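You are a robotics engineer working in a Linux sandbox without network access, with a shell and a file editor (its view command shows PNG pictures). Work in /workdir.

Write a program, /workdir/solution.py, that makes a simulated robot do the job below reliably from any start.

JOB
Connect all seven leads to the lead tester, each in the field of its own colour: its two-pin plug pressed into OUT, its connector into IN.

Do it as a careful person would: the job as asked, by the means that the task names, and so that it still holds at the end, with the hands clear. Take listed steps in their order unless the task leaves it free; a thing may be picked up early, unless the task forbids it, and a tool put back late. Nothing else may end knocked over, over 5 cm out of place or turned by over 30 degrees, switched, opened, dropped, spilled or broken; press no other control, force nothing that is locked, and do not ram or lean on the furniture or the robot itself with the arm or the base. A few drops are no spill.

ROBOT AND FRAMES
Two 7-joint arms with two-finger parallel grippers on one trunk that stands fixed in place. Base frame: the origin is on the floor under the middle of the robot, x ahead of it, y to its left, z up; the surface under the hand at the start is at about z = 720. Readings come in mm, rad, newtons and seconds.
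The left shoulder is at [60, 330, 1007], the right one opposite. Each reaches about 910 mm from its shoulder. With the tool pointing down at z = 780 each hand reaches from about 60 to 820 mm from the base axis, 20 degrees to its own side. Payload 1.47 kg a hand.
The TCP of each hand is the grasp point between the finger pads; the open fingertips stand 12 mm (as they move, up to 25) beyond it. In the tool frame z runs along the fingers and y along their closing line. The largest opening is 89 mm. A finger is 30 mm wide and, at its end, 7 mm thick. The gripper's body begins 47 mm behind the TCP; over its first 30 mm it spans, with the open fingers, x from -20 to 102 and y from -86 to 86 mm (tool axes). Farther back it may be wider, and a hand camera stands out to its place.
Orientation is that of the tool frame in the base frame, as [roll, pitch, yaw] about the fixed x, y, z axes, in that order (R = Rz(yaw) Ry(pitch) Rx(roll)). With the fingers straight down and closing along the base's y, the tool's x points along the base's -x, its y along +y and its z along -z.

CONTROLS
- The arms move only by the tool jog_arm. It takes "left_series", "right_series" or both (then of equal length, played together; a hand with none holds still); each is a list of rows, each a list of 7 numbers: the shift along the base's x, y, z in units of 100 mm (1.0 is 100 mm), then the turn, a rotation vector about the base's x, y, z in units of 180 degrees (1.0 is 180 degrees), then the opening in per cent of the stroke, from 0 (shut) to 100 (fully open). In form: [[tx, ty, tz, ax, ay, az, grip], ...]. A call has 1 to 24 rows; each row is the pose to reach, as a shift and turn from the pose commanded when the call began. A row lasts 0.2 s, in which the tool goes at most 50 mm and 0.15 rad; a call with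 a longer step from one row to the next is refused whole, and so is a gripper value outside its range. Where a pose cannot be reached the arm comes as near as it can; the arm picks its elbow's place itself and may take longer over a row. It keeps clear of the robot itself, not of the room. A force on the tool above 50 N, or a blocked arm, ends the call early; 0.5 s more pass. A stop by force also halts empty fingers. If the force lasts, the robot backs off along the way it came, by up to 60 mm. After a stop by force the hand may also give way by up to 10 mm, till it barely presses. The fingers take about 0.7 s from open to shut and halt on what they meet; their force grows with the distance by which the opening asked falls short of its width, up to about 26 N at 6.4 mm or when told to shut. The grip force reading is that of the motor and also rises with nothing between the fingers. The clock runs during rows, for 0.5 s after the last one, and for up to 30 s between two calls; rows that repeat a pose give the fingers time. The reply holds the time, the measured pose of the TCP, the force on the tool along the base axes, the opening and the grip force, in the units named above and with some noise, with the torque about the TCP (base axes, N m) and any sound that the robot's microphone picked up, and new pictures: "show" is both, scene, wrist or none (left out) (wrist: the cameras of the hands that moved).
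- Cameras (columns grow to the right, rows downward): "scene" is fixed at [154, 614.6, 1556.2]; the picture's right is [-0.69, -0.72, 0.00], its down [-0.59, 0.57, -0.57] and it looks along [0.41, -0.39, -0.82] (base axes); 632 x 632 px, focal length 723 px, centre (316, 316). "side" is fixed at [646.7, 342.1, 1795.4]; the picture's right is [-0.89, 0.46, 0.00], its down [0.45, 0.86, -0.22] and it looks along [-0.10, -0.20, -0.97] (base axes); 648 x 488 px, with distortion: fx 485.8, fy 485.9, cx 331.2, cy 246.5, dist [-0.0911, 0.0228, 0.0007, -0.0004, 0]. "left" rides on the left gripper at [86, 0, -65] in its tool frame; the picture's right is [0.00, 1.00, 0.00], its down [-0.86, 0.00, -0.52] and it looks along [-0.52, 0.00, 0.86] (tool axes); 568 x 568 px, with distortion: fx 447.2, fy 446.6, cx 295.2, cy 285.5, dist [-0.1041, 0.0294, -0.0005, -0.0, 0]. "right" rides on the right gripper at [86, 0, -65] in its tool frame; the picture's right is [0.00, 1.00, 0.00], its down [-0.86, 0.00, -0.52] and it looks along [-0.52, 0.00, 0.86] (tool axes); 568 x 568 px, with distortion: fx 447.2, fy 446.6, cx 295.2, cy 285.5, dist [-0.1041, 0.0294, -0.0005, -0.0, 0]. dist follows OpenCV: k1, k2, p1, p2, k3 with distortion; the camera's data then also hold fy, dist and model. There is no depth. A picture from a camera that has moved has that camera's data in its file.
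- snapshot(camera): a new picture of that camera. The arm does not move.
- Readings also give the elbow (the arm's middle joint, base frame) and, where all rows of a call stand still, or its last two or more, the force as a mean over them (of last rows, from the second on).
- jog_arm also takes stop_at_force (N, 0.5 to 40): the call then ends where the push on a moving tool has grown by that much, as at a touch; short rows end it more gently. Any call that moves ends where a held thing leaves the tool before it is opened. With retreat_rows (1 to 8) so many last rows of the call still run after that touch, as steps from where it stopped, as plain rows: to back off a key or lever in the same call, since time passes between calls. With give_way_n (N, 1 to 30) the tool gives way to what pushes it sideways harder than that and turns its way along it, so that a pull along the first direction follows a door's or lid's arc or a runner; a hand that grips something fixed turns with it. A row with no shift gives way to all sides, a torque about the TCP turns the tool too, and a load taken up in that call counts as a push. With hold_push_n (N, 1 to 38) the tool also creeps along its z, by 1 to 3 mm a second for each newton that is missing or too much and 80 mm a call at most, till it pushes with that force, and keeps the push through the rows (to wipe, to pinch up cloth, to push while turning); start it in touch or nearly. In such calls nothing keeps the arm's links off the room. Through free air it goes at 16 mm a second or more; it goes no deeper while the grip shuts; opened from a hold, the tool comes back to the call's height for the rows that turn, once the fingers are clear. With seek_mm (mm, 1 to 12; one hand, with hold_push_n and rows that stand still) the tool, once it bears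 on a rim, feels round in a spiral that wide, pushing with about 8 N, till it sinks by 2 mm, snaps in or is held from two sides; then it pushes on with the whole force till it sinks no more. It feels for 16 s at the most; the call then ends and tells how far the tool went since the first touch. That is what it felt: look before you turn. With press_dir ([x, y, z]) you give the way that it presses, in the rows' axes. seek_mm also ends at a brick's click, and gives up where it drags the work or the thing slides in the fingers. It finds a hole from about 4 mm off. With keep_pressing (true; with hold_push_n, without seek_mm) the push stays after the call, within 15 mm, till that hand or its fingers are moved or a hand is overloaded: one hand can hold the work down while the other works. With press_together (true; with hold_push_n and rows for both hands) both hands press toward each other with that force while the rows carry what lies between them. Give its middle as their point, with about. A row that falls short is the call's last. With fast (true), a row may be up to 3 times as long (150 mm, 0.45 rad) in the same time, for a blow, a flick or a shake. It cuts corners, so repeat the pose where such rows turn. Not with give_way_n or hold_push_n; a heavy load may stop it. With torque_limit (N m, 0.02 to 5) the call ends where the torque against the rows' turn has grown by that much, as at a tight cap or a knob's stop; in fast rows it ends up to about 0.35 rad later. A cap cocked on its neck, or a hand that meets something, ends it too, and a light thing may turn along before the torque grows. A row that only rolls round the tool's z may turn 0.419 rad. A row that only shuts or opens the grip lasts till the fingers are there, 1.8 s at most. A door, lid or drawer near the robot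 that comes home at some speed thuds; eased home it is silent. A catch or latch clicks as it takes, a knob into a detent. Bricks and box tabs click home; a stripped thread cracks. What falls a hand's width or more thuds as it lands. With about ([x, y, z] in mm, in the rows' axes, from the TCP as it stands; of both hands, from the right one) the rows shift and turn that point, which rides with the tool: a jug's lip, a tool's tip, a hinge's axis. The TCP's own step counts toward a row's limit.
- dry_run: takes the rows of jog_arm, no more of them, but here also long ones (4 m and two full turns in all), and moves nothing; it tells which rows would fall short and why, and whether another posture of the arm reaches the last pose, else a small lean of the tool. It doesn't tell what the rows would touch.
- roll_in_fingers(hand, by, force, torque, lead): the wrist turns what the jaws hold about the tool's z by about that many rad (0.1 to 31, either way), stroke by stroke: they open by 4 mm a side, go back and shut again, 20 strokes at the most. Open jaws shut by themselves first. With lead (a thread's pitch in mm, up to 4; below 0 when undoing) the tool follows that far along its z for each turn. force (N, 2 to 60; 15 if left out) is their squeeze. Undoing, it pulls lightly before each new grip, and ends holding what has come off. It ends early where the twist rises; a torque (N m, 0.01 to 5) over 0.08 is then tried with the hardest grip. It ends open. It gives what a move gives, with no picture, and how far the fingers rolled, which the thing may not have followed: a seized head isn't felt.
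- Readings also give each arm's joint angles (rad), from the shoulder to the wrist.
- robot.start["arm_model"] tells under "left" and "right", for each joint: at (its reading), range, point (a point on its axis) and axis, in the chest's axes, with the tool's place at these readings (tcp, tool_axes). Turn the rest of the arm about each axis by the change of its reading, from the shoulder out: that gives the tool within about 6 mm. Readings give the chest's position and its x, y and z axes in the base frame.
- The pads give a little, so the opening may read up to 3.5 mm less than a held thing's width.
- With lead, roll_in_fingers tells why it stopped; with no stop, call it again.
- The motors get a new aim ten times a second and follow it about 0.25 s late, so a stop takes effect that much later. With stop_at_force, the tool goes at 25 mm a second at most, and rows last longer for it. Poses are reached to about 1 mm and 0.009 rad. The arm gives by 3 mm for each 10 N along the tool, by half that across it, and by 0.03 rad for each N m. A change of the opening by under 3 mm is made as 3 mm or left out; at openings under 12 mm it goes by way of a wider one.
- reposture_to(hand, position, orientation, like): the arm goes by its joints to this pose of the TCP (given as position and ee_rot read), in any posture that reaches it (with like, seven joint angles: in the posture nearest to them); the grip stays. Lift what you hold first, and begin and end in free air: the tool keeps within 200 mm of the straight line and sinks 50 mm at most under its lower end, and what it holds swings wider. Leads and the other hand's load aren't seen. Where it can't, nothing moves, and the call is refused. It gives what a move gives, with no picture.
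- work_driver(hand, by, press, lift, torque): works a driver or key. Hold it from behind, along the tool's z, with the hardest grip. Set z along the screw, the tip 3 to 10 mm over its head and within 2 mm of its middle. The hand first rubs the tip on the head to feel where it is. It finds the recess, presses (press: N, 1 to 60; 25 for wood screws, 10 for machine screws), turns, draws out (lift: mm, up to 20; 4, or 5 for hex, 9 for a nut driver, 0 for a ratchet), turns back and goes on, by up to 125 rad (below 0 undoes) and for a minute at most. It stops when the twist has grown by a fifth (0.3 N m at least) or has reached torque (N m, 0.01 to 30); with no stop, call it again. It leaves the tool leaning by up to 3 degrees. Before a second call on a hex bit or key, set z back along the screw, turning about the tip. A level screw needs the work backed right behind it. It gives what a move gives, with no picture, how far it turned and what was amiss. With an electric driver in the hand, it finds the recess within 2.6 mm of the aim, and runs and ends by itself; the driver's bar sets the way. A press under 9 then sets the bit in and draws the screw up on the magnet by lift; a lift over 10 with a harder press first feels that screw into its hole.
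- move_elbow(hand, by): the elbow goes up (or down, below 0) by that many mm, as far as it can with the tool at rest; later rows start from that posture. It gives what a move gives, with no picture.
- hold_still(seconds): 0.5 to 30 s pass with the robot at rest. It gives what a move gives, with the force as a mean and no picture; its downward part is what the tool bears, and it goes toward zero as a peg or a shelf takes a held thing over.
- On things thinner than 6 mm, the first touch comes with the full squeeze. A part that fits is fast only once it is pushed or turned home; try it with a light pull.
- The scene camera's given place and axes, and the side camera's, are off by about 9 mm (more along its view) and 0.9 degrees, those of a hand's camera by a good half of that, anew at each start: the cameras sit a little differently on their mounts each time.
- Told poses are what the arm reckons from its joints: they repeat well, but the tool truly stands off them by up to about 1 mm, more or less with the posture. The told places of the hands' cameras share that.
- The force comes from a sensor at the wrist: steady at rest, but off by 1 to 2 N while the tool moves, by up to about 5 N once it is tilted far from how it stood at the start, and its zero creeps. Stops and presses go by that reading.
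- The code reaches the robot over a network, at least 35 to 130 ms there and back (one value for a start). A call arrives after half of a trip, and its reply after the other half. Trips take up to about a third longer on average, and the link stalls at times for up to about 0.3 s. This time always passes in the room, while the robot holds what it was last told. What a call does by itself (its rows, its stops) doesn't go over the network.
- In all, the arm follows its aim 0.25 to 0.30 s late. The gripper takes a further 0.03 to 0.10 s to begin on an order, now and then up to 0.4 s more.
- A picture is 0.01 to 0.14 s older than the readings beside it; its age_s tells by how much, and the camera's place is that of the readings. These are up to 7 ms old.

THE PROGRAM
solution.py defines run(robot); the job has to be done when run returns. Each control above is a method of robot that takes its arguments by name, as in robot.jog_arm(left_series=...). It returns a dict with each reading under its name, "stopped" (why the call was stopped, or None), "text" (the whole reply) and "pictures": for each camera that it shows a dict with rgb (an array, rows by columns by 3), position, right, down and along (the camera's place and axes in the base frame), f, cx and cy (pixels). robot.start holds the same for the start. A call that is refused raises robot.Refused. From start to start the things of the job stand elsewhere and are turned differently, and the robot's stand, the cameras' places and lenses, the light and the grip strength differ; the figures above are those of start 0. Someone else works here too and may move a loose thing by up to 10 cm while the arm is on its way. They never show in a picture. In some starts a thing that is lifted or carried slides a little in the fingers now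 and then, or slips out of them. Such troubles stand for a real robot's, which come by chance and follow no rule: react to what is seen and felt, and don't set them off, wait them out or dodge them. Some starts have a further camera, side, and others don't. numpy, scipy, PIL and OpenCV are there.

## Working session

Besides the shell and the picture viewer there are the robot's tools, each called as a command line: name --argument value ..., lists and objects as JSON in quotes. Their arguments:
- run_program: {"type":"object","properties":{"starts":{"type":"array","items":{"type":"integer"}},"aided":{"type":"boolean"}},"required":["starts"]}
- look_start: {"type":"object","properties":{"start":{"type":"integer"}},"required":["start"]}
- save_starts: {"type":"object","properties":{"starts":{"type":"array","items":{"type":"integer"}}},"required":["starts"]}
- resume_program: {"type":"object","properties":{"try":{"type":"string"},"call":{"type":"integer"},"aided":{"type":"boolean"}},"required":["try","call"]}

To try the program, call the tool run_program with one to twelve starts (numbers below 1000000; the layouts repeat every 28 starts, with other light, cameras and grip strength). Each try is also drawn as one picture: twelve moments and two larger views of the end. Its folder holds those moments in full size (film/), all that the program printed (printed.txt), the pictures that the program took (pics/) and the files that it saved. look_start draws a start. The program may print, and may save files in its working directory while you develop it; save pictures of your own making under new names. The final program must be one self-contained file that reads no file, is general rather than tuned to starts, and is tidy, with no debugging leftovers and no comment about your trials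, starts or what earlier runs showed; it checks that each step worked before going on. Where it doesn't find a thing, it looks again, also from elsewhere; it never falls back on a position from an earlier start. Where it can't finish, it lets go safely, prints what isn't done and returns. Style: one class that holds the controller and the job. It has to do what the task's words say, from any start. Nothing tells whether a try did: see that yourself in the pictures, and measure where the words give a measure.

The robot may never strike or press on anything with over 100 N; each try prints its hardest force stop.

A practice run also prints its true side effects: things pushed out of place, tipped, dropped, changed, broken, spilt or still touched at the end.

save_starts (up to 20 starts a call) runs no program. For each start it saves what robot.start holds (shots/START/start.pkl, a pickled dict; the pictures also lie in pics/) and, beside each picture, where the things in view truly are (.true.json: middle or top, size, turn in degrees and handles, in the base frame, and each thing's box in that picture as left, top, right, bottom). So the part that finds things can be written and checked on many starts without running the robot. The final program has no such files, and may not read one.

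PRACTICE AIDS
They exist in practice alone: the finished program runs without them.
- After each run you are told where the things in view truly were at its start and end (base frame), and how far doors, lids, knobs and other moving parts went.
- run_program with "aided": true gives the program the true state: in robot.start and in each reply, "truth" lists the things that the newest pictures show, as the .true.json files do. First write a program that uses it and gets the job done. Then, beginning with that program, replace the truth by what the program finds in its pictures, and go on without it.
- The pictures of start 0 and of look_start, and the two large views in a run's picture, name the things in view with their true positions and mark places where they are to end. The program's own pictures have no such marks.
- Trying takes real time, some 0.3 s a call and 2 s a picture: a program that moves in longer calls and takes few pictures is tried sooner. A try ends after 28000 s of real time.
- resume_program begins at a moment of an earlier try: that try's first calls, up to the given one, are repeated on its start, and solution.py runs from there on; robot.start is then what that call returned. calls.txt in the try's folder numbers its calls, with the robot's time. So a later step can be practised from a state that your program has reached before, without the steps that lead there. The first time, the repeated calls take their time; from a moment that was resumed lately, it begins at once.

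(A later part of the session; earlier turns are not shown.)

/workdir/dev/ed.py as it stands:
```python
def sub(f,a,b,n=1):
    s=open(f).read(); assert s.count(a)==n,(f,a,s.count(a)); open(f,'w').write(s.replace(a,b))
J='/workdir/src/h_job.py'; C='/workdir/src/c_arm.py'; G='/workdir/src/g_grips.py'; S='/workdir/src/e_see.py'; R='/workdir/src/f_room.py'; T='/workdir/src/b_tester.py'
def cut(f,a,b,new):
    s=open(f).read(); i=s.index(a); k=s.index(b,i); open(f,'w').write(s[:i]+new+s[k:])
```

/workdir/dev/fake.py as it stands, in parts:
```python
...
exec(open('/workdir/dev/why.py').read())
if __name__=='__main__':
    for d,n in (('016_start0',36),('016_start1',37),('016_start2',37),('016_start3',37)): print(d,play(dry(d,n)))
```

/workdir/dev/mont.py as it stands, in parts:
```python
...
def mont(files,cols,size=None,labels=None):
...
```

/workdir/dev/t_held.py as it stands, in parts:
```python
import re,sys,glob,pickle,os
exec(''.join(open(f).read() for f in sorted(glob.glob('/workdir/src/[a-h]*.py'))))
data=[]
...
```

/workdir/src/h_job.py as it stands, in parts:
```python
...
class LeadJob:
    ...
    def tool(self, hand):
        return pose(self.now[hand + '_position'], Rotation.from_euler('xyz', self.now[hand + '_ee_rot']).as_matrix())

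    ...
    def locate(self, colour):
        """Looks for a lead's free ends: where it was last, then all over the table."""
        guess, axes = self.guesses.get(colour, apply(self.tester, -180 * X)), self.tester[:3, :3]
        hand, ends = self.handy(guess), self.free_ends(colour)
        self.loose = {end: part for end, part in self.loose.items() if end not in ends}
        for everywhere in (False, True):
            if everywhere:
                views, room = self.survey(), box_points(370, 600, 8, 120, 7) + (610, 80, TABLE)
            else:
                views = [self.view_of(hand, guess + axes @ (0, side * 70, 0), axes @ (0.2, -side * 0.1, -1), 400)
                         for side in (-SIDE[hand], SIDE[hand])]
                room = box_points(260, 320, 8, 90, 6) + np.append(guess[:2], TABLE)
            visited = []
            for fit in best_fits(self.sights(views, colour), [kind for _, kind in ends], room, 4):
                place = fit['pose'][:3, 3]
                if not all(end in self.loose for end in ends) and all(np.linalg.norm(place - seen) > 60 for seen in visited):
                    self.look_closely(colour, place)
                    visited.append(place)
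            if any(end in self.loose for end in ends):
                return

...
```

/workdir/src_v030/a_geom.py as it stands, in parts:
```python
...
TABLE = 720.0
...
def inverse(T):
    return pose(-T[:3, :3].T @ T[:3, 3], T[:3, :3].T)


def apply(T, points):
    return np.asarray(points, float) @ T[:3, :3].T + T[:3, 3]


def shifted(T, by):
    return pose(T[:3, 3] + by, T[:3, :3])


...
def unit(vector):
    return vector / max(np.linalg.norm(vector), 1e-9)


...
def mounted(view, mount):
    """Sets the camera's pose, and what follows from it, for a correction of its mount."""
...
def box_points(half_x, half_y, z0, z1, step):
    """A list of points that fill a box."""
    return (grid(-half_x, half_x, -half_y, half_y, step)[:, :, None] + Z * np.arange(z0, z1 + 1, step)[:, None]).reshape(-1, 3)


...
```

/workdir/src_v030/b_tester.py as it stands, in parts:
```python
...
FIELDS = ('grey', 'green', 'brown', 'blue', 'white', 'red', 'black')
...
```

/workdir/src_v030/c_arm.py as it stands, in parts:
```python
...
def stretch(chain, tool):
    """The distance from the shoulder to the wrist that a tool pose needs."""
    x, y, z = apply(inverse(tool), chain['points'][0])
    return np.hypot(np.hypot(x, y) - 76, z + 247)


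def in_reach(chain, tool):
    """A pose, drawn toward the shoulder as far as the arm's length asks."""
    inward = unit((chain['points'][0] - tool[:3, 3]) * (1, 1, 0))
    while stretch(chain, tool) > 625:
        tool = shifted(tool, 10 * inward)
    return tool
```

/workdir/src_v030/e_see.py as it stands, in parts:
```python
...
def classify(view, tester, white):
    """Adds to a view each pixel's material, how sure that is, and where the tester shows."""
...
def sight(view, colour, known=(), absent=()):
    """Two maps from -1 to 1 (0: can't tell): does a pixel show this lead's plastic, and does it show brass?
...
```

run_program --starts '[48,49,50,51,52,53,54,55,56,57,59,61]' --aided true

```text
start 48: the program ran to its end; ended at 1100 s after 530 calls; force stops 0; side effects: none; picture: runs/032_start48/film.png
truly, at the start (base frame, mm): black lead middle [630.0, -374.0, 723.0]; black lead plug middle [604.0, -265.0, 727.0], turned 0.0 degrees; black lead connector middle [656.0, -267.0, 727.0], turned 0.0 degrees; red lead middle [810.0, 323.0, 723.0]; red lead plug middle [734.0, 240.0, 727.0], turned 151.0 degrees; red lead connector middle [780.0, 217.0, 727.0], turned 151.0 degrees; white lead middle [442.0, -340.0, 723.0]; white lead plug middle [442.0, -228.0, 727.0], turned -13.0 degrees; white lead connector middle [492.0, -242.0, 727.0], turned -13.0 degrees; blue lead middle [474.0, 376.0, 723.0]; blue lead plug middle [466.0, 264.0, 727.0], turned -171.0 degrees; blue lead connector middle [517.0, 274.0, 727.0], turned -171.0 degrees; brown lead middle [777.0, -25.0, 723.0]; brown lead plug middle [715.0, 68.0, 727.0], turned 21.0 degrees; brown lead connector middle [764.0, 84.0, 727.0], turned 21.0 degrees; green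 lead middle [619.0, 356.0, 723.0]
truly, at the end (base frame, mm): black lead middle [593.0, 113.0, 865.0]; black lead plug middle [602.0, 148.0, 785.0], turned 80.0 degrees; black lead connector middle [546.0, 157.0, 787.0], turned 79.0 degrees; red lead middle [533.0, 102.0, 805.0]; red lead plug middle [593.0, 100.0, 785.0], turned 80.0 degrees; red lead connector middle [538.0, 110.0, 787.0], turned 79.0 degrees; white lead middle [572.0, 22.0, 868.0]; white lead plug middle [585.0, 53.0, 785.0], turned 80.0 degrees; white lead connector middle [530.0, 63.0, 787.0], turned 79.0 degrees; blue lead middle [541.0, -12.0, 816.0]; blue lead plug middle [576.0, 5.0, 785.0], turned 80.0 degrees; blue lead connector middle [521.0, 15.0, 787.0], turned 79.0 degrees; brown lead middle [550.0, -79.0, 823.0]; brown lead plug middle [568.0, -42.0, 785.0], turned 80.0 degrees; brown lead connector middle [513.0, -32.0, 787.0], turned 79.0 degrees; green lead middle [525.0, -106.0, 819.0]

start 49: the program ran to its end; ended at 1409 s after 685 calls; force stops 0; side effects: none; picture: runs/032_start49/film.png
truly, at the start (base frame, mm): black lead middle [721.0, -263.0, 723.0]; black lead plug middle [703.0, -153.0, 727.0], turned -4.0 degrees; black lead connector middle [755.0, -158.0, 727.0], turned -4.0 degrees; red lead middle [832.0, 440.0, 723.0]; red lead plug middle [801.0, 332.0, 727.0], turned 178.0 degrees; red lead connector middle [853.0, 332.0, 727.0], turned 178.0 degrees; white lead middle [560.0, -274.0, 723.0]; white lead plug middle [568.0, -163.0, 727.0], turned -17.0 degrees; white lead connector middle [617.0, -180.0, 727.0], turned -17.0 degrees; blue lead middle [511.0, 470.0, 723.0]; blue lead plug middle [521.0, 359.0, 727.0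], turned -162.0 degrees; blue lead connector middle [569.0, 377.0, 727.0], turned -162.0 degrees; brown lead middle [776.0, 27.0, 723.0]; brown lead plug middle [798.0, 136.0, 727.0], turned -24.0 degrees; brown lead connector middle [844.0, 113.0, 727.0], turned -24.0 degrees; green lead middle [715.0, 477.0, 723.0]
truly, at the end (base frame, mm): black lead middle [623.0, 186.0, 808.0]; black lead plug middle [685.0, 232.0, 785.0], turned 76.0 degrees; black lead connector middle [528.0, 246.0, 733.0], turned -118.0 degrees; red lead middle [626.0, 183.0, 818.0]; red lead plug middle [673.0, 186.0, 785.0], turned 76.0 degrees; red lead connector middle [619.0, 199.0, 787.0], turned 75.0 degrees; white lead middle [648.0, 100.0, 860.0]; white lead plug middle [661.0, 139.0, 785.0], turned 76.0 degrees; white lead connector middle [607.0, 153.0, 787.0], turned 75.0 degrees; blue lead middle [613.0, 74.0, 824.0]; blue lead plug middle [649.0, 92.0, 785.0], turned 76.0 degrees; blue lead connector middle [595.0, 107.0, 787.0], turned 75.0 degrees; brown lead middle [626.0, -1.0, 821.0]; brown lead plug middle [637.0, 46.0, 785.0], turned 76.0 degrees; brown lead connector middle [583.0, 60.0, 787.0], turned -106.0 degrees; green lead middle [581.0, -10.0, 808.0]

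start 50: the program ran to its end; ended at 1509 s after 771 calls; force stops 0; side effects: none; picture: runs/032_start50/film.png
truly, at the start (base frame, mm): black lead middle [629.0, -274.0, 723.0]; black lead plug middle [604.0, -165.0, 727.0], turned 0.0 degrees; black lead connector middle [656.0, -167.0, 727.0], turned 0.0 degrees; red lead middle [718.0, 476.0, 724.0]; red lead plug middle [733.0, 364.0, 728.0], turned -160.0 degrees; red lead connector middle [780.0, 386.0, 727.0], turned -159.0 degrees; white lead middle [507.0, -271.0, 723.0]; white lead plug middle [431.0, -189.0, 727.0], turned 30.0 degrees; white lead connector middle [477.0, -165.0, 727.0], turned 30.0 degrees; blue lead middle [547.0, 454.0, 723.0]; blue lead plug middle [473.0, 371.0, 727.0], turned 152.0 degrees; blue lead connector middle [519.0, 348.0, 727.0], turned 152.0 degrees; brown lead middle [725.0, 70.0, 723.0]; brown lead plug middle [731.0, 182.0, 727.0], turned -16.0 degrees; brown lead connector middle [781.0, 165.0, 727.0], turned -16.0 degrees; green lead middle [672.0, 441.0, 724.0]
truly, at the end (base frame, mm): black lead middle [606.0, 199.0, 866.0]; black lead plug middle [613.0, 231.0, 785.0], turned 79.0 degrees; black lead connector middle [558.0, 242.0, 787.0], turned 79.0 degrees; red lead middle [552.0, 191.0, 804.0]; red lead plug middle [604.0, 184.0, 785.0], turned 79.0 degrees; red lead connector middle [549.0, 195.0, 787.0], turned 78.0 degrees; white lead middle [582.0, 116.0, 874.0]; white lead plug middle [595.0, 137.0, 785.0], turned 79.0 degrees; white lead connector middle [540.0, 148.0, 787.0], turned 78.0 degrees; blue lead middle [535.0, 96.0, 804.0]; blue lead plug middle [586.0, 90.0, 785.0], turned 79.0 degrees; blue lead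 connector middle [531.0, 101.0, 787.0], turned 79.0 degrees; brown lead middle [568.0, 9.0, 819.0]; brown lead plug middle [577.0, 43.0, 785.0], turned 79.0 degrees; brown lead connector middle [522.0, 53.0, 787.0], turned 78.0 degrees; green lead middle [427.0, -65.0, 748.0]

start 51: the program ran to its end; ended at 1644 s after 862 calls; force stops 0; side effects: none; picture: runs/032_start51/film.png
truly, at the start (base frame, mm): black lead middle [629.0, -274.0, 723.0]; black lead plug middle [604.0, -165.0, 727.0], turned 0.0 degrees; black lead connector middle [656.0, -167.0, 727.0], turned 0.0 degrees; red lead middle [806.0, 468.0, 723.0]; red lead plug middle [731.0, 385.0, 727.0], turned 152.0 degrees; red lead connector middle [778.0, 362.0, 727.0], turned 152.0 degrees; white lead middle [464.0, -285.0, 723.0]; white lead plug middle [488.0, -176.0, 727.0], turned -26.0 degrees; white lead connector middle [534.0, -200.0, 727.0], turned -26.0 degrees; blue lead middle [518.0, 466.0, 723.0]; blue lead plug middle [498.0, 356.0, 727.0], turned -177.0 degrees; blue lead connector middle [550.0, 361.0, 727.0], turned -177.0 degrees; brown lead middle [751.0, 59.0, 723.0]; brown lead plug middle [762.0, 170.0, 727.0], turned -19.0 degrees; brown lead connector middle [811.0, 151.0, 727.0], turned -19.0 degrees; green lead middle [658.0, 449.0, 723.0]
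truly, at the end (base frame, mm): black lead middle [562.0, 220.0, 872.0]; black lead plug middle [554.0, 235.0, 786.0], turned 102.0 degrees; black lead connector middle [499.0, 223.0, 787.0], turned 102.0 degrees; red lead middle [514.0, 172.0, 802.0]; red lead plug middle [564.0, 188.0, 785.0], turned 102.0 degrees; red lead connector middle [509.0, 176.0, 787.0], turned 102.0 degrees; white lead middle [581.0, 118.0, 870.0]; white lead plug middle [574.0, 141.0, 785.0], turned 102.0 degrees; white lead connector middle [519.0, 129.0, 787.0], turned 102.0 degrees; blue lead middle [546.0, 63.0, 807.0]; blue lead plug middle [584.0, 94.0, 785.0], turned 102.0 degrees; blue lead connector middle [530.0, 82.0, 787.0], turned 102.0 degrees; brown lead middle [593.0, 10.0, 810.0]; brown lead plug middle [595.0, 47.0, 785.0], turned 102.0 degrees; brown lead connector middle [540.0, 35.0, 787.0], turned 101.0 degrees; green lead middle [571.0, -27.0, 802.0]

start 52: the program ran to its end; ended at 1153 s after 570 calls; force stops 0; side effects: none; picture: runs/032_start52/film.png
truly, at the start (base frame, mm): black lead middle [637.0, -273.0, 723.0]; black lead plug middle [605.0, -166.0, 727.0], turned 3.0 degrees; black lead connector middle [658.0, -165.0, 727.0], turned 3.0 degrees; red lead middle [805.0, 361.0, 723.0]; red lead plug middle [808.0, 249.0, 727.0], turned -165.0 degrees; red lead connector middle [857.0, 264.0, 727.0], turned -165.0 degrees; white lead middle [543.0, -315.0, 723.0]; white lead plug middle [510.0, -208.0, 727.0], turned 4.0 degrees; white lead connector middle [562.0, -206.0, 727.0], turned 4.0 degrees; blue lead middle [522.0, 438.0, 723.0]; blue lead plug middle [487.0, 332.0, 727.0], turned 175.0 degrees; blue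 lead connector middle [539.0, 329.0, 727.0], turned 175.0 degrees; brown lead middle [760.0, 13.0, 723.0]; brown lead plug middle [794.0, 120.0, 727.0], turned -31.0 degrees; brown lead connector middle [838.0, 91.0, 727.0], turned -31.0 degrees; green lead middle [678.0, 470.0, 723.0]
truly, at the end (base frame, mm): black lead middle [619.0, 171.0, 865.0]; black lead plug middle [631.0, 205.0, 785.0], turned 75.0 degrees; black lead connector middle [576.0, 220.0, 787.0], turned 75.0 degrees; red lead middle [563.0, 165.0, 808.0]; red lead plug middle [618.0, 159.0, 785.0], turned 75.0 degrees; red lead connector middle [564.0, 173.0, 787.0], turned 75.0 degrees; white lead middle [588.0, 71.0, 857.0]; white lead plug middle [606.0, 112.0, 785.0], turned 75.0 degrees; white lead connector middle [552.0, 127.0, 787.0], turned 74.0 degrees; blue lead middle [561.0, 52.0, 820.0]; blue lead plug middle [594.0, 66.0, 785.0], turned 75.0 degrees; blue lead connector middle [540.0, 80.0, 787.0], turned 74.0 degrees; brown lead middle [570.0, -13.0, 817.0]; brown lead plug middle [582.0, 19.0, 785.0], turned 75.0 degrees; brown lead connector middle [528.0, 33.0, 787.0], turned 75.0 degrees; green lead middle [528.0, -24.0, 810.0]

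start 53: the simulator could not run this start; take another

start 54: the program ran to its end; ended at 1550 s after 777 calls; force stops 0; side effects: none; picture: runs/032_start54/film.png
truly, at the start (base frame, mm): black lead middle [628.0, -371.0, 724.0]; black lead plug middle [605.0, -261.0, 727.0], turned -2.0 degrees; black lead connector middle [659.0, -265.0, 728.0], turned -3.0 degrees; red lead middle [696.0, 308.0, 723.0]; red lead plug middle [742.0, 205.0, 727.0], turned -142.0 degrees; red lead connector middle [782.0, 239.0, 727.0], turned -142.0 degrees; white lead middle [391.0, -284.0, 723.0]; white lead plug middle [384.0, -173.0, 727.0], turned -10.0 degrees; white lead connector middle [435.0, -183.0, 727.0], turned -10.0 degrees; blue lead middle [332.0, 199.0, 723.0]; blue lead plug middle [374.0, 95.0, 727.0], turned -145.0 degrees; blue lead connector middle [415.0, 127.0, 727.0], turned -145.0 degrees; brown lead middle [739.0, -90.0, 723.0]; brown lead plug middle [742.0, 5.0, 727.0], turned -9.0 degrees; brown lead connector middle [793.0, -6.0, 727.0], turned -9.0 degrees; green lead middle [561.0, 332.0, 723.0]
truly, at the end (base frame, mm): black lead middle [592.0, 76.0, 827.0]; black lead plug middle [597.0, 108.0, 785.0], turned 90.0 degrees; black lead connector middle [541.0, 109.0, 787.0], turned 89.0 degrees; red lead middle [563.0, 36.0, 819.0]; red lead plug middle [597.0, 61.0, 785.0], turned 90.0 degrees; red lead connector middle [541.0, 61.0, 787.0], turned 89.0 degrees; white lead middle [593.0, -38.0, 833.0]; white lead plug middle [597.0, 12.0, 785.0], turned 90.0 degrees; white lead connector middle [541.0, 13.0, 787.0], turned 89.0 degrees; blue lead middle [554.0, -83.0, 822.0]; blue lead plug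 middle [597.0, -36.0, 785.0], turned 90.0 degrees; blue lead connector middle [541.0, -36.0, 787.0], turned 89.0 degrees; brown lead middle [548.0, -61.0, 819.0]; brown lead plug middle [597.0, -83.0, 785.0], turned 90.0 degrees; brown lead connector middle [541.0, -83.0, 789.0], turned 90.0 degrees; green lead middle [558.0, -144.0, 813.0]

start 55: the program ran to its end; ended at 1102 s after 551 calls; force stops 0; side effects: none; picture: runs/032_start55/film.png
truly, at the start (base frame, mm): black lead middle [630.0, -324.0, 723.0]; black lead plug middle [604.0, -215.0, 727.0], turned 0.0 degrees; black lead connector middle [656.0, -217.0, 727.0], turned 0.0 degrees; red lead middle [781.0, 280.0, 723.0]; red lead plug middle [819.0, 174.0, 727.0], turned -147.0 degrees; red lead connector middle [861.0, 204.0, 727.0], turned -147.0 degrees; white lead middle [478.0, -335.0, 723.0]; white lead plug middle [469.0, -223.0, 727.0], turned -9.0 degrees; white lead connector middle [520.0, -233.0, 727.0], turned -9.0 degrees; blue lead middle [511.0, 255.0, 723.0]; blue lead plug middle [425.0, 184.0, 727.0], turned 143.0 degrees; blue lead connector middle [467.0, 154.0, 727.0], turned 143.0 degrees; brown lead middle [755.0, 19.0, 723.0]; brown lead plug middle [704.0, 119.0, 727.0], turned 14.0 degrees; brown lead connector middle [755.0, 130.0, 727.0], turned 14.0 degrees; green lead middle [715.0, 371.0, 724.0]
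truly, at the end (base frame, mm): black lead middle [635.0, 171.0, 870.0]; black lead plug middle [632.0, 195.0, 785.0], turned 89.0 degrees; black lead connector middle [576.0, 196.0, 787.0], turned 89.0 degrees; red lead middle [581.0, 122.0, 815.0]; red lead plug middle [630.0, 147.0, 785.0], turned 89.0 degrees; red lead connector middle [575.0, 148.0, 787.0], turned 87.0 degrees; white lead middle [627.0, 55.0, 847.0]; white lead plug middle [629.0, 99.0, 785.0], turned 89.0 degrees; white lead connector middle [573.0, 100.0, 787.0], turned 88.0 degrees; blue lead middle [592.0, 28.0, 816.0]; blue lead plug middle [628.0, 51.0, 785.0], turned 89.0 degrees; blue lead connector middle [572.0, 52.0, 787.0], turned 87.0 degrees; brown lead middle [623.0, -44.0, 844.0]; brown lead plug middle [627.0, 3.0, 785.0], turned 89.0 degrees; brown lead connector middle [571.0, 4.0, 787.0], turned 87.0 degrees; green lead middle [578.0, -47.0, 804.0]

start 56: the program ran to its end; ended at 1307 s after 607 calls; force stops 0; side effects: none; picture: runs/032_start56/film.png
truly, at the start (base frame, mm): black lead middle [629.0, -224.0, 723.0]; black lead plug middle [604.0, -115.0, 727.0], turned 0.0 degrees; black lead connector middle [656.0, -117.0, 727.0], turned 0.0 degrees; red lead middle [720.0, 461.0, 723.0]; red lead plug middle [767.0, 359.0, 727.0], turned -142.0 degrees; red lead connector middle [807.0, 393.0, 727.0], turned -142.0 degrees; white lead middle [477.0, -209.0, 723.0]; white lead plug middle [448.0, -100.0, 727.0], turned 1.0 degrees; white lead connector middle [501.0, -101.0, 727.0], turned 1.0 degrees; blue lead middle [368.0, 503.0, 723.0]; blue lead plug middle [404.0, 397.0, 727.0], turned -148.0 degrees; blue lead connector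 middle [447.0, 426.0, 727.0], turned -148.0 degrees; brown lead middle [802.0, 78.0, 723.0]; brown lead plug middle [758.0, 180.0, 727.0], turned 10.0 degrees; brown lead connector middle [810.0, 188.0, 727.0], turned 10.0 degrees; green lead middle [695.0, 386.0, 723.0]
truly, at the end (base frame, mm): black lead middle [563.0, 264.0, 870.0]; black lead plug middle [556.0, 287.0, 785.0], turned 100.0 degrees; black lead connector middle [501.0, 278.0, 787.0], turned 99.0 degrees; red lead middle [515.0, 227.0, 802.0]; red lead plug middle [565.0, 240.0, 785.0], turned 100.0 degrees; red lead connector middle [510.0, 230.0, 788.0], turned 100.0 degrees; white lead middle [578.0, 167.0, 868.0]; white lead plug middle [573.0, 192.0, 785.0], turned 100.0 degrees; white lead connector middle [517.0, 184.0, 788.0], turned 99.0 degrees; blue lead middle [533.0, 133.0, 801.0]; blue lead plug middle [581.0, 145.0, 785.0], turned 100.0 degrees; blue lead connector middle [526.0, 135.0, 787.0], turned 99.0 degrees; brown lead middle [587.0, 60.0, 827.0]; brown lead plug middle [589.0, 98.0, 785.0], turned 100.0 degrees; brown lead connector middle [534.0, 88.0, 787.0], turned 99.0 degrees; green lead middle [598.0, 15.0, 821.0]

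start 57: the program ran to its end; ended at 1711 s after 858 calls; force stops 0; side effects: none; picture: runs/032_start57/film.png
truly, at the start (base frame, mm): black lead middle [721.0, -104.0, 723.0]; black lead plug middle [715.0, -4.0, 727.0], turned 5.0 degrees; black lead connector middle [767.0, -1.0, 727.0], turned 5.0 degrees; red lead middle [796.0, 397.0, 723.0]; red lead plug middle [803.0, 285.0, 727.0], turned -163.0 degrees; red lead connector middle [853.0, 303.0, 727.0], turned -163.0 degrees; white lead middle [460.0, -197.0, 723.0]; white lead plug middle [388.0, -111.0, 727.0], turned 27.0 degrees; white lead connector middle [436.0, -90.0, 727.0], turned 27.0 degrees; blue lead middle [562.0, 534.0, 723.0]; blue lead plug middle [496.0, 444.0, 727.0], turned 157.0 degrees; blue lead connector middle [545.0, 426.0, 727.0], turned 157.0 degrees; brown lead middle [714.0, 179.0, 723.0]; brown lead plug middle [676.0, 284.0, 727.0], turned 7.0 degrees; brown lead connector middle [728.0, 289.0, 727.0], turned 7.0 degrees; green lead middle [669.0, 510.0, 723.0]
truly, at the end (base frame, mm): black lead middle [464.0, 290.0, 807.0]; black lead plug middle [520.0, 306.0, 785.0], turned 102.0 degrees; black lead connector middle [465.0, 294.0, 787.0], turned 102.0 degrees; red lead middle [506.0, 229.0, 822.0]; red lead plug middle [530.0, 258.0, 785.0], turned 102.0 degrees; red lead connector middle [475.0, 247.0, 787.0], turned 101.0 degrees; white lead middle [510.0, 159.0, 816.0]; white lead plug middle [540.0, 211.0, 785.0], turned 102.0 degrees; white lead connector middle [485.0, 200.0, 787.0], turned 102.0 degrees; blue lead middle [524.0, 132.0, 813.0]; blue lead plug middle [549.0, 164.0, 785.0], turned 102.0 degrees; blue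 lead connector middle [495.0, 153.0, 787.0], turned 100.0 degrees; brown lead middle [557.0, 81.0, 819.0]; brown lead plug middle [559.0, 117.0, 785.0], turned 102.0 degrees; brown lead connector middle [504.0, 106.0, 787.0], turned 100.0 degrees; green lead middle [530.0, 41.0, 806.0]

start 59: the simulator could not run this start; take another

start 61: the program ran to its end; ended at 1294 s after 633 calls; force stops 1, the hardest at 50 N; side effects: none; picture: runs/032_start61/film.png
truly, at the start (base frame, mm): black lead middle [782.0, -166.0, 723.0]; black lead plug middle [718.0, -74.0, 727.0], turned 22.0 degrees; black lead connector middle [767.0, -57.0, 727.0], turned 22.0 degrees; red lead middle [773.0, 397.0, 723.0]; red lead plug middle [724.0, 295.0, 727.0], turned 168.0 degrees; red lead connector middle [776.0, 286.0, 727.0], turned 168.0 degrees; white lead middle [375.0, -267.0, 723.0]; white lead plug middle [389.0, -156.0, 727.0], turned -20.0 degrees; white lead connector middle [437.0, -175.0, 727.0], turned -20.0 degrees; blue lead middle [519.0, 461.0, 723.0]; blue lead plug middle [499.0, 351.0, 727.0], turned -177.0 degrees; blue lead connector middle [551.0, 356.0, 727.0], turned -177.0 degrees; brown lead middle [817.0, 18.0, 723.0]; brown lead plug middle [740.0, 100.0, 727.0], turned 30.0 degrees; brown lead connector middle [786.0, 124.0, 727.0], turned 30.0 degrees; green lead middle [612.0, 488.0, 723.0]
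truly, at the end (base frame, mm): black lead middle [620.0, 181.0, 860.0]; black lead plug middle [629.0, 216.0, 785.0], turned 75.0 degrees; black lead connector middle [575.0, 231.0, 787.0], turned 74.0 degrees; red lead middle [573.0, 149.0, 822.0]; red lead plug middle [616.0, 170.0, 785.0], turned 75.0 degrees; red lead connector middle [562.0, 184.0, 788.0], turned 74.0 degrees; white lead middle [578.0, 77.0, 841.0]; white lead plug middle [604.0, 124.0, 785.0], turned 75.0 degrees; white lead connector middle [549.0, 138.0, 787.0], turned 73.0 degrees; blue lead middle [540.0, 67.0, 807.0]; blue lead plug middle [591.0, 77.0, 786.0], turned 75.0 degrees; blue lead connector middle [537.0, 92.0, 787.0], turned 74.0 degrees; brown lead middle [559.0, -2.0, 822.0]; brown lead plug middle [578.0, 31.0, 786.0], turned 75.0 degrees; brown lead connector middle [524.0, 46.0, 787.0], turned 73.0 degrees; green lead middle [531.0, -29.0, 823.0]
```

```bash
cd /workdir; W=2600 python dev/sum.py 032 2>&1 | sed "s/row [0-9]* (\w* hand): //g; s/; the comm[a-z]*//g"
```

```text
032_start48 sim 1100 real 1291 530 calls  | grey@36 Rp~ Lp ^++ | green@114 Lp ^p++ | brown@181 Lp~ Lp ^++ | blue@253 Lp ^p++ | white@320 Rc ^++ | red@377 Lp~ Lp ^++ | black@452 Rc ^++ INSPECT END [] 

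032_start49 sim 1409 real 1531 685 calls  | grey@36 Rp~ Lp ^++ | green@117 Lp ^p+ <nosnap 183> plough+ | brown@201 Lp~ loc Rc ^p++ | blue@312 Lp ^p++ | white@384 Rc ^++ | red@444 Lp~ Lp ^p++ | black@536 Rp~ Lp ^+ downR loc PULL [625:the hands cannot get at it] loc PULL [641:the hands cannot get at it] AFRESH loc PULL [649:the hands cannot get at it] AFRESH loc PULL [657:the hands cannot get at it] AFRESH loc PULL [665:the hands cannot get at it] AFRESH loc PULL [673:the hands cannot get at it] AFRESH INSPECT END [('black', 'connector')] 

032_start50 sim 1509 real 1720 771 calls  | grey@36 Rp loc Rc ^p+ <nosnap 181> plough+ | green@199 Lp ^p <nosnap 260> plough <nosnap 274> shift [277:the fingers have not got it] ^p [324:the fingers have not got it] AFRESH downR Rc [350:it does not lie as it seemed to] AFRESH Rc [360:it does not lie as it seemed to] AFRESH Rc [368:it does not lie as it seemed to] AFRESH loc Rc [390:it does not lie as it seemed to] AFRESH | brown@390 Lp ^++ | blue@459 Lp ^p+ <nosnap 527> plough+ | white@545 Rc ^++ | red@609 Lp [614:it is not where it was] loc Lp ^p++ | black@690 Rc ^++ INSPECT END [('green', 'plug'), ('green', 'connector')] 

032_start51 sim 1644 real 1759 862 calls  | grey@36 Rc ^ [92:its hanging end is not in sight] ^ [137:its hanging end is not in sight] AFRESH downR Rc ^+ downR loc PULL <222 pop> ^ [259:its hanging end is not in sight] ^ [300:its hanging end is not in sight] AFRESH downL Lp ^p [366:the fingers have not got it] ^p [395:its hanging end cannot be got at] AFRESH downL | green@407 Lp ^p++ | brown@480 Lp~ Lp ^++ | blue@552 Lp ^p++ | white@620 Rc ^++ | red@685 Lp~ Lp downL Lp ^++ | black@785 Rc ^++ INSPECT END [('grey', 'plug'), ('grey', 'connector')] 

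032_start52 sim 1153 real 1362 570 calls  | grey@38 Rp~ Lp ^++ | green@115 Lp ^p+ <nosnap 177> plough+ | brown@195 Lp~ Lp ^ <nosnap 268> plough++ | blue@296 Lp ^p++ | white@363 Rc ^++ | red@431 Lp ^p++ | black@498 Rc ^++ INSPECT END [] 

032_start53 sim 316 real 449 163 calls  | grey@36 Rp~ [40:it is not where it was] loc Rp loc Rc ^p <123 thud, thud s> TESTER@144 TESTER@159 [159:its hanging end is not in sight] loc 

032_start54 sim 1550 real 1675 777 calls  | grey@37 Rc ^ [119:its hanging end is not in sight] ^ [182:its hanging end is not in sight] AFRESH downR loc Lp ^p++ | green@277 Lp ^p+ <nosnap 345> plough+ | brown@363 Lp~ Lp ^p++ | blue@452 Rc ^ <nosnap 517> plough++ | white@545 Rc ^++ | red@603 Lp ^p++ | black@673 Rc [676:it is not where it was] loc Rp~k Lp ^++ INSPECT END [] 

032_start55 sim 1102 real 1314 551 calls  | grey@36 Rc ^++ | green@100 Lp ^p++ | brown@172 Lc~ Rc ^++ | blue@263 Lp ^p++ | white@335 Rc ^++ | red@401 Lp ^p++ | black@469 Rc ^++ INSPECT END [] 

032_start56 sim 1307 real 1489 607 calls  | grey@41 Rp~ Lp ^++ | green@114 Lp ^ <nosnap 163> plough <nosnap 177> plough <nosnap 190> plough <nosnap 201> [203:it does not go in] downL ^++ | brown@260 Lp~ Lp ^++ | blue@336 Lp ^p++ | white@408 Rc ^++ | red@467 Lp ^p++ | black@533 Rc ^++ INSPECT END [] 

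032_start57 sim 1711 real 1781 858 calls  | grey@39 Rp loc Lp~t loc Rc ^++ | green@171 Lp ^p++ | brown@236 Lp ^++ | blue@294 Lp ^p++ | white@368 Rc ^ [425:its hanging end is not in sight] ^ [470:its hanging end is not in sight] AFRESH downR Rc ^+ <nosnap 531> plough <nosnap 545> shift plough <nosnap 562> plough <nosnap 573> [575:it does not go in] downR <580 thud> loc PULL <606 pop> ^p [619:its hanging end cannot be got at] ^p [630:its hanging end cannot be got at] AFRESH downR Lp ^p++ | red@711 Lp ^p++ | black@775 Rp ^++ INSPECT END [] 

032_start59 sim 2427 real 2203 1085 calls  | grey@37 Rp~ Lp ^ <nosnap 103> plough <nosnap 117> shift [120:the fingers have not got it] ^ [126:the hand cannot lift it] AFRESH downR Rc ^p+ downR loc PULL <236 pop> ^ [283:its hanging end is not in sight] ^ downL [330:the force on the tool changed by as much] ^ [379:its hanging end is not in sight] AFRESH downR Rc ^+ downR Rc [471:it does not lie as it seemed to] AFRESH | green@471 Lp ^p++ | brown@543 Lp~k [553:it does not lie as it seemed to] Lc~ Rc ^ TESTER@594+ <nosnap 621> plough <nosnap 635> shift plough <nosnap 652> plough <nosnap 663> [665:it does not go in] downR loc PULL <694 pop> ^p++ | blue@763 Lp ^p++ | white@835 Rc [838:it is not where it was] loc Rp~k <856 thud> Lp ^p++ | red@981 Lp~ Lp ^p++ | black@1074 Rc <1081 thud, thud s> [1081:the held thing left the tool] loc 

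032_start61 sim 1294 real 1446 633 calls  | grey@36 Rp~ loc Lp~ Lp ^++ | green@151 Lp ^p++ | brown@222 Lp~ Lp ^++ | blue@298 Lp ^p++ | white@368 Rc ^++ | red@431 Lp~ Lp ^p++ | black@522 Rp~ loc Rc ^++ INSPECT END [] 
```

```bash
cd /workdir; for s in 53 59; do tail -n 7 runs/032_start$s/log.txt | cut -c1-230; ls -la --time-style=full-iso runs/032_start$s/log.txt; ls runs/032_start$s | grep -v pkl; done; grep -n "while " src/*.py; ps aux --sort=-%cpu | head -4 | cut -c1-200
```

```text
>advance grey
STATE 159
    #160 jog r n=1 t=312 real=0.7/448 p=[321.4, -94.3, 1156.6] F=[0.2, 0.3, -0.6] gap=10.0 q=[0.735, -0.367, 0.0, 1.855, -0.003, 1.665, -2.124]
    #161 jog r n=3 t=313 real=0.3/449 p=[322.4, -94.0, 1211.3] F=[0.4, 0.0, -0.5] gap=10.0 q=[0.733, -0.293, 0.002, 1.625, -0.003, 1.822, -2.124]
    #162 jog r n=1 t=314 real=0.3/449 p=[282.1, -93.4, 1210.9] F=[0.4, -0.1, -0.2] gap=10.0 q=[0.75, -0.394, 0.047, 1.714, 0.014, 1.822, -2.059]
    #163 jog r n=1 t=316 real=0.6/449 p=[281.9, -93.7, 1211.4] F=[0.5, -0.3, 0.0] gap=88.8 q=[0.75, -0.396, 0.047, 1.714, 0.014, 1.824, -2.061]
>locate grey
-rw-r--r-- 1 agent agent 18578 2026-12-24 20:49:29.272395293 +0000 runs/032_start53/log.txt
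log.txt
pics
printed.txt
solution.py
>advance black
STATE 1081
    #1082 jog r n=1 t=2422 real=1.0/2202 p=[567.7, -271.3, 1158.7] F=[1.5, -0.6, -0.1] gap=9.9 q=[0.101, 0.18, 0.017, 1.267, -0.005, 1.691, -1.271]
    #1083 jog r n=3 t=2424 real=0.5/2202 p=[567.7, -271.3, 1214.0] F=[1.6, -0.5, -0.4] gap=9.9 q=[0.103, 0.307, 0.021, 0.913, -0.009, 1.916, -1.269]
    #1084 jog r n=1 t=2425 real=0.4/2203 p=[527.6, -271.4, 1213.1] F=[1.6, -0.2, -0.3] gap=9.9 q=[0.103, 0.126, 0.024, 1.166, -0.002, 1.855, -1.262]
    #1085 jog r n=1 t=2427 real=0.3/2203 p=[527.6, -271.4, 1213.0] F=[1.5, -0.3, -0.2] gap=88.8 q=[0.103, 0.126, 0.024, 1.166, -0.002, 1.855, -1.262]
>locate black
-rw-r--r-- 1 agent agent 150844 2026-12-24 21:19:01.420388786 +0000 runs/032_start59/log.txt
log.txt
pics
printed.txt
solution.py
src/c_arm.py:192:    while stretch(chain, tool) > 625:
src/e_see.py:213:    while len(found) < count and votes.max() > 0.15:
src/g_grips.py:11:# Where the connector may wait while the plug goes in: beyond and beside OUT (mm). The first place is for the field at
src/g_grips.py:98:    """Poses of a tool that swings round the upright line through a pivot, while this shifts along a way."""
src/h_job.py:278:        while ends:
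src/h_job.py:718:        The upper hand turns first, while the cord runs down from it and cannot wind round its fingers."""
src/h_job.py:878:        while self.free_ends(colour) and outcomes.count(False) < 6 and len(outcomes) < 30:
USER       PID %CPU %MEM    VSZ   RSS TTY      STAT START   TIME COMMAND
root         1  0.4  0.3  67316 14464 ?        S<Ll Dec24   4:27 /process_api --firecracker-init --addr 0.0.0.0:2024 --max-ws-buffer-size 32768 --block-local-connections --log-vsock-port 5002 --contro
root      9987  0.1  0.0      0     0 ?        I    04:28   0:00 [kdamond.0]
```

```bash
cd /workdir; cat > /tmp/e.py <<'E'
exec(open('/workdir/dev/ed.py').read())
cut(C,"""    inward = unit((chain['points'][0] - tool""","    return tool","""    inward = unit((chain['points'][0] - tool[:3, 3]) * (1, 1, 0))
    nearer = (shifted(tool, way * inward) for way in range(0, 500, 10))
""")
s=open(C).read(); assert s.rstrip().endswith("    return tool"); s=s.rstrip()[:-len("    return tool")]+"    return next((near for near in nearer if stretch(chain, near) <= 625), tool)\n"; open(C,'w').write(s)
sub(J,"""        guess, axes = self.guesses.get(colour, apply(self.tester, -180 * X)), self.tester[:3, :3]
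""","""        guess, axes = np.append(self.guesses.get(colour, apply(self.tester, -180 * X))[:2], TABLE), self.tester[:3, :3]
""")
sub(J,"box_points(260, 320, 8, 90, 6) + np.append(guess[:2], TABLE)","box_points(260, 320, 8, 90, 6) + guess")
E
python /tmp/e.py; tail -6 src/c_arm.py; E=100 W=150 python dev/sg.py 032 51 40 140 | cut -c1-600; python dev/vm.py 4 350 032:51 57 61 62 74 78 79 92 106
```

```text
def in_reach(chain, tool):
    """A pose, drawn toward the shoulder as far as the arm's length asks."""
    inward = unit((chain['points'][0] - tool[:3, 3]) * (1, 1, 0))
    nearer = (shifted(tool, way * inward) for way in range(0, 500, 10))
    return next((near for near in nearer if stretch(chain, near) <= 625), tool)
 40LOOKr 41r(795,-206,774)g34.7 42r(794,-207,749) 43r(794,-207,749)g21.1 44r(515,-104,1160) 45r(484,-60,1160)
>catch left 46repl(363,107,1049) 47l(364,108,985) 57LOOKl 58l(323,-41,1047) 59LOOKl 60LOOKr
fits 3 ('hanging',) 61r(454,-10,1150) 62repl(363,108,1049) 63l(364,108,986) 77LOOKl 78l(323,-41,1046) 79LOOKl 80LOOKr
fits 3 ('hanging',) 81r(454,-110,1150) 82repl(363,107,1049) 83l(364,108,985) 89LOOKl 90l(322,-41,1047) 91LOOKl 92LOOKr
fits 3 ('hanging',)
<see_hanging SETBACK its hanging end is not in sight
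<catch SETBACK its hanging end is not in sight
>catch left 93repl(202,418,1121) 94r(484,-60,1161) 95repl(363,108,1049) 96l(363,108,985) 106LOOKl 107l(323,-41,1046) 108LOOKl 109LOOKr
fits 3 ('hanging',) 110r(455,-10,1150) 111repl(363,108,1050) 112l(364,108,984) 122LOOKl 123l(323,-41,1047) 124LOOKl 125LOOKr
fits 3 ('hanging',) 126r(455,-110,1150) 127repl(363,108,1048) 128l(364,108,986) 134LOOKl 135l(323,-41,1046) 136LOOKl 137LOOKr
fits 3 ('hanging',)
<see_hanging SETBACK its hanging end is not in sight
<catch SETBACK its hanging end is not in sight
>let_go
>put_down right 138repl(203,417,1121) 139r(426,-70,1119) 140r(388,140,772)
```

View /workdir/view/a.png

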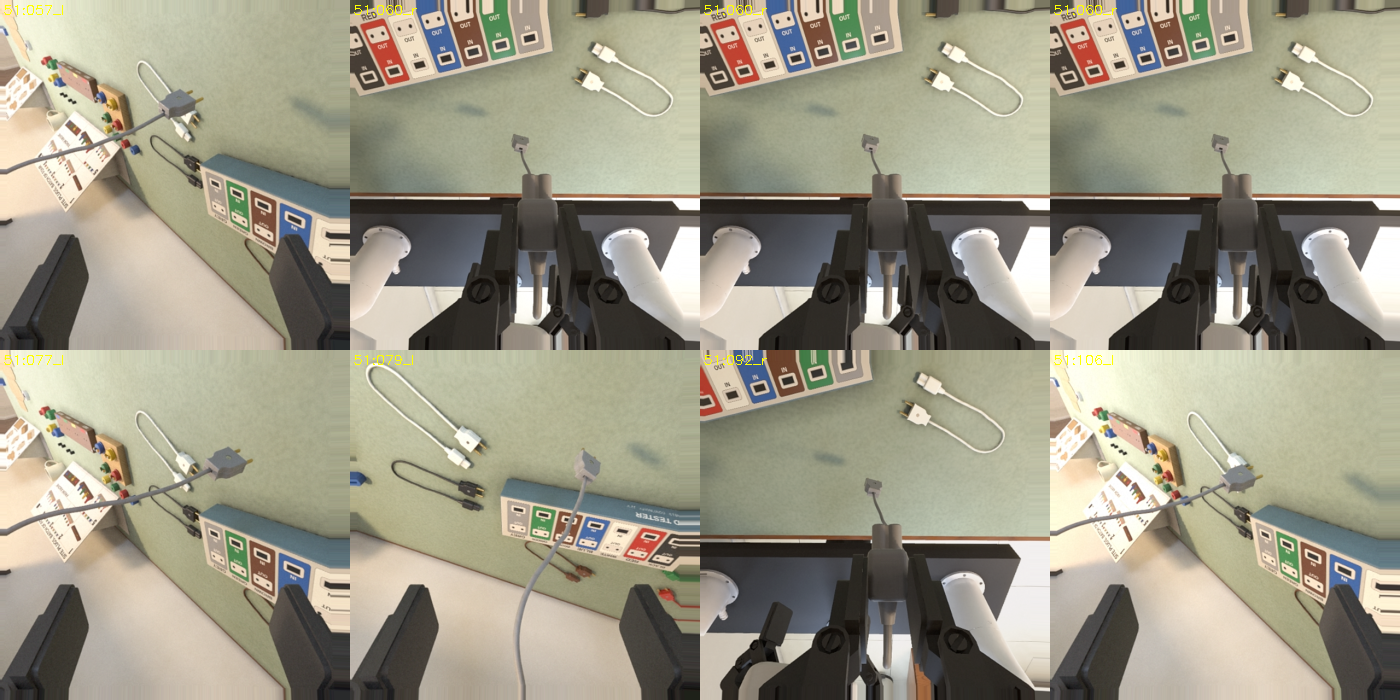

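```bash
cd /workdir; cat > dev/ev.py <<'E'
# ev.py colour TRY:START n n ... -> picture and evidence
import re,sys,glob,pickle,os
exec(''.join(open(f).read() for f in sorted(glob.glob('/workdir/src/[a-h]*.py'))))
sys.path.insert(0,'/workdir/dev'); from mont import mont
def load(d,n):
    f,=glob.glob(f'/workdir/runs/{d}/v{n:03d}_[lr].pkl'); v=pickle.load(open(f,'rb'))
    mounted(v,inverse(v['told'])@v['pose']); return classify(v,v['tester'],v['white'])
if __name__=='__main__':
    ims=[];names=[]
    for a in sys.argv[1:]:
        if a in FIELDS: c=a; continue
        if ':' in a: d=a.replace(':','_start'); continue
        v=load(d,int(a)); s=sight(v,c,absent=FIELDS)
        ims+=[v['rgb'][...,::-1].copy(),np.dstack([127+127*s['maps'][...,0]]*2+[127+127*s['maps'].max(-1)]).astype(np.uint8)]; names+=[d[-2:]+':'+a,c]
    cv2.imwrite('/workdir/view/a.png',mont(ims,4,400,names))
E
for x in "54 37 182" "57 368 470" "59 240 380"; do set -- $x; E=60 W=130 python dev/sg.py 032 $1 $2 $3 | grep -E "^fits|LOOK" | sed -E 's/ [0-9]+(rep)?[lr]\([^)]*\)(F[-0-9,]*)?(g[0-9.]*)?//g' | cut -c1-330 | head -8; echo; done; python dev/ev.py grey 032:51 57 59 77 79 60
```

```text
 37LOOKl
>aim plan(right connector pick [741. -181.8 749.3] x=[31 63 71] z=[31 63 -71] grip [-19.8 0. 22.3] x=[71 0 71] z=[71 0 -71] w=21.0 41LOOKr
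>catch left 66LOOKl 70LOOKl 71LOOKr
fits 3 ('hanging',) pfit(like=0.26 score=785 [400. -49.6 835.9] x=[6 3 -100] z=[94 -34 4]) 96LOOKl 100LOOKl 101LOOKr
fits 3 ('hanging',) 114LOOKl 118LOOKl 119LOOKr
fits 3 ('hanging',)
>catch left 133LOOKl 137LOOKl 138LOOKr
fits 3 ('hanging',) pfit(like=0.29 score=880 [407.1 -44.3 831.6] x=[5 2 -100] z=[86 -50 4]) pfit(like=0.29 score=872 [407.2 -44.3  163LOOKl 167LOOKl 168LOOKr

>aim plan(right connector pick [444.9 -108.2 749.3] x=[-32 63 71] z=[-32 63 -71] grip [-19.8 0. 22.3] x=[71 0 71] z=[71 0 -71] w=2 371LOOKr P[388,-111,727] y27 t90 C[436,-90,727] y27 t90;
>catch left 390LOOKl P[395,-51,837] y74 t4 C[464,-60,1129] y-89 t45 inhand r [2 0 0]; 392LOOKl P[395,-51,837] y74 t4 C[463,-61,1129] y-89 t45 inhand r [ 1 -1 0]; 393LOOKr
fits 3 ('hanging',) pfit(like=0.25 score=653 [396. -51. 837.3] x=[5 4 -100] z=[-96 26 -3]) 410LOOKl P[365,-3,827] y74 t4 C[434,-11,1119] y-90 t45 inhand r [ 2 0 0]; 412LOOKl 413LOOKr
fits 3 ('hanging',) pfit(like=0.29 score=836 [365.9 -3.3 826.7] x=[5 2 -100] z=[-97 25 -4]) pfit(like=0.27 score=843 [365.9 -3.3 8 422LOOKl P[365,-100,827] y74 t4 C[433,-110,1119] y-90 t45 inhand r [ 1 1 0]; 424LOOKl P[365,-100,827] y74 t4 C[433,-111,1119] y-90 t45 inhand r [ 2 -1 0]; 425LOOKr
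fits 3 ('hanging',)
>catch left 439LOOKl P[394,-52,837] y74 t4 C[463,-60,1129] y-90 t45 inhand r [ 1 0 -1]; 441LOOKl P[394,-52,837] y74 t4 C[463,-60,1129] y-90 t45 inhand r [ 1 0 0]; 442LOOKr
fits 3 ('hanging',) pfit(like=0.15 score=432 [395.3 -52.7 836.2] x=[6 2 -100] z=[96 -27 5]) 455LOOKl P[365,-2,826] y74 t4 C[433,-10,1119] y-90 t45 inhand r [ 2 0 0]; 457LOOKl P[365,-2,826] y74 t4 C[433,-10,1119] y-90 t45 inhand r [ 1 0 -1]; 458LOOKr
fits 3 ('hanging',) pfit(like=0.25 score=732 [366.6 -2.8 826.4] x=[6 3 -100] z=[-97 25 -5]) 467LOOKl P[365,-101,827] y74 t4 C[433,-110,1119] y-90 t45 inhand r [ 1 0 -1]; 469LOOKl 470LOOKr

 250LOOKr 254LOOKr 255LOOKl
fits 3 ('hanging',) 264LOOKr 268LOOKr 269LOOKl
fits 3 ('hanging',) 278LOOKr 282LOOKr 283LOOKl
fits 3 ('hanging',) cfit(like=0.18 score=600 [509.8 116.9 940.5] x=[85 40 -35] z=[38 -92 -13])
>catch right 293LOOKr 297LOOKr 298LOOKl
fits 3 ('hanging',) 307LOOKr 311LOOKr 312LOOKl
fits 3 ('hanging',) cfit(like=0.35 score=919 [507.8 17. 941.] x=[81 43 -39] z=[47 -88 0])
>close_in right('grey', 'connector') <[507.4 16.8 941.6] x=[81 44 -40] z=[-44 89 9]> (s,s,s) 321LOOKr
```

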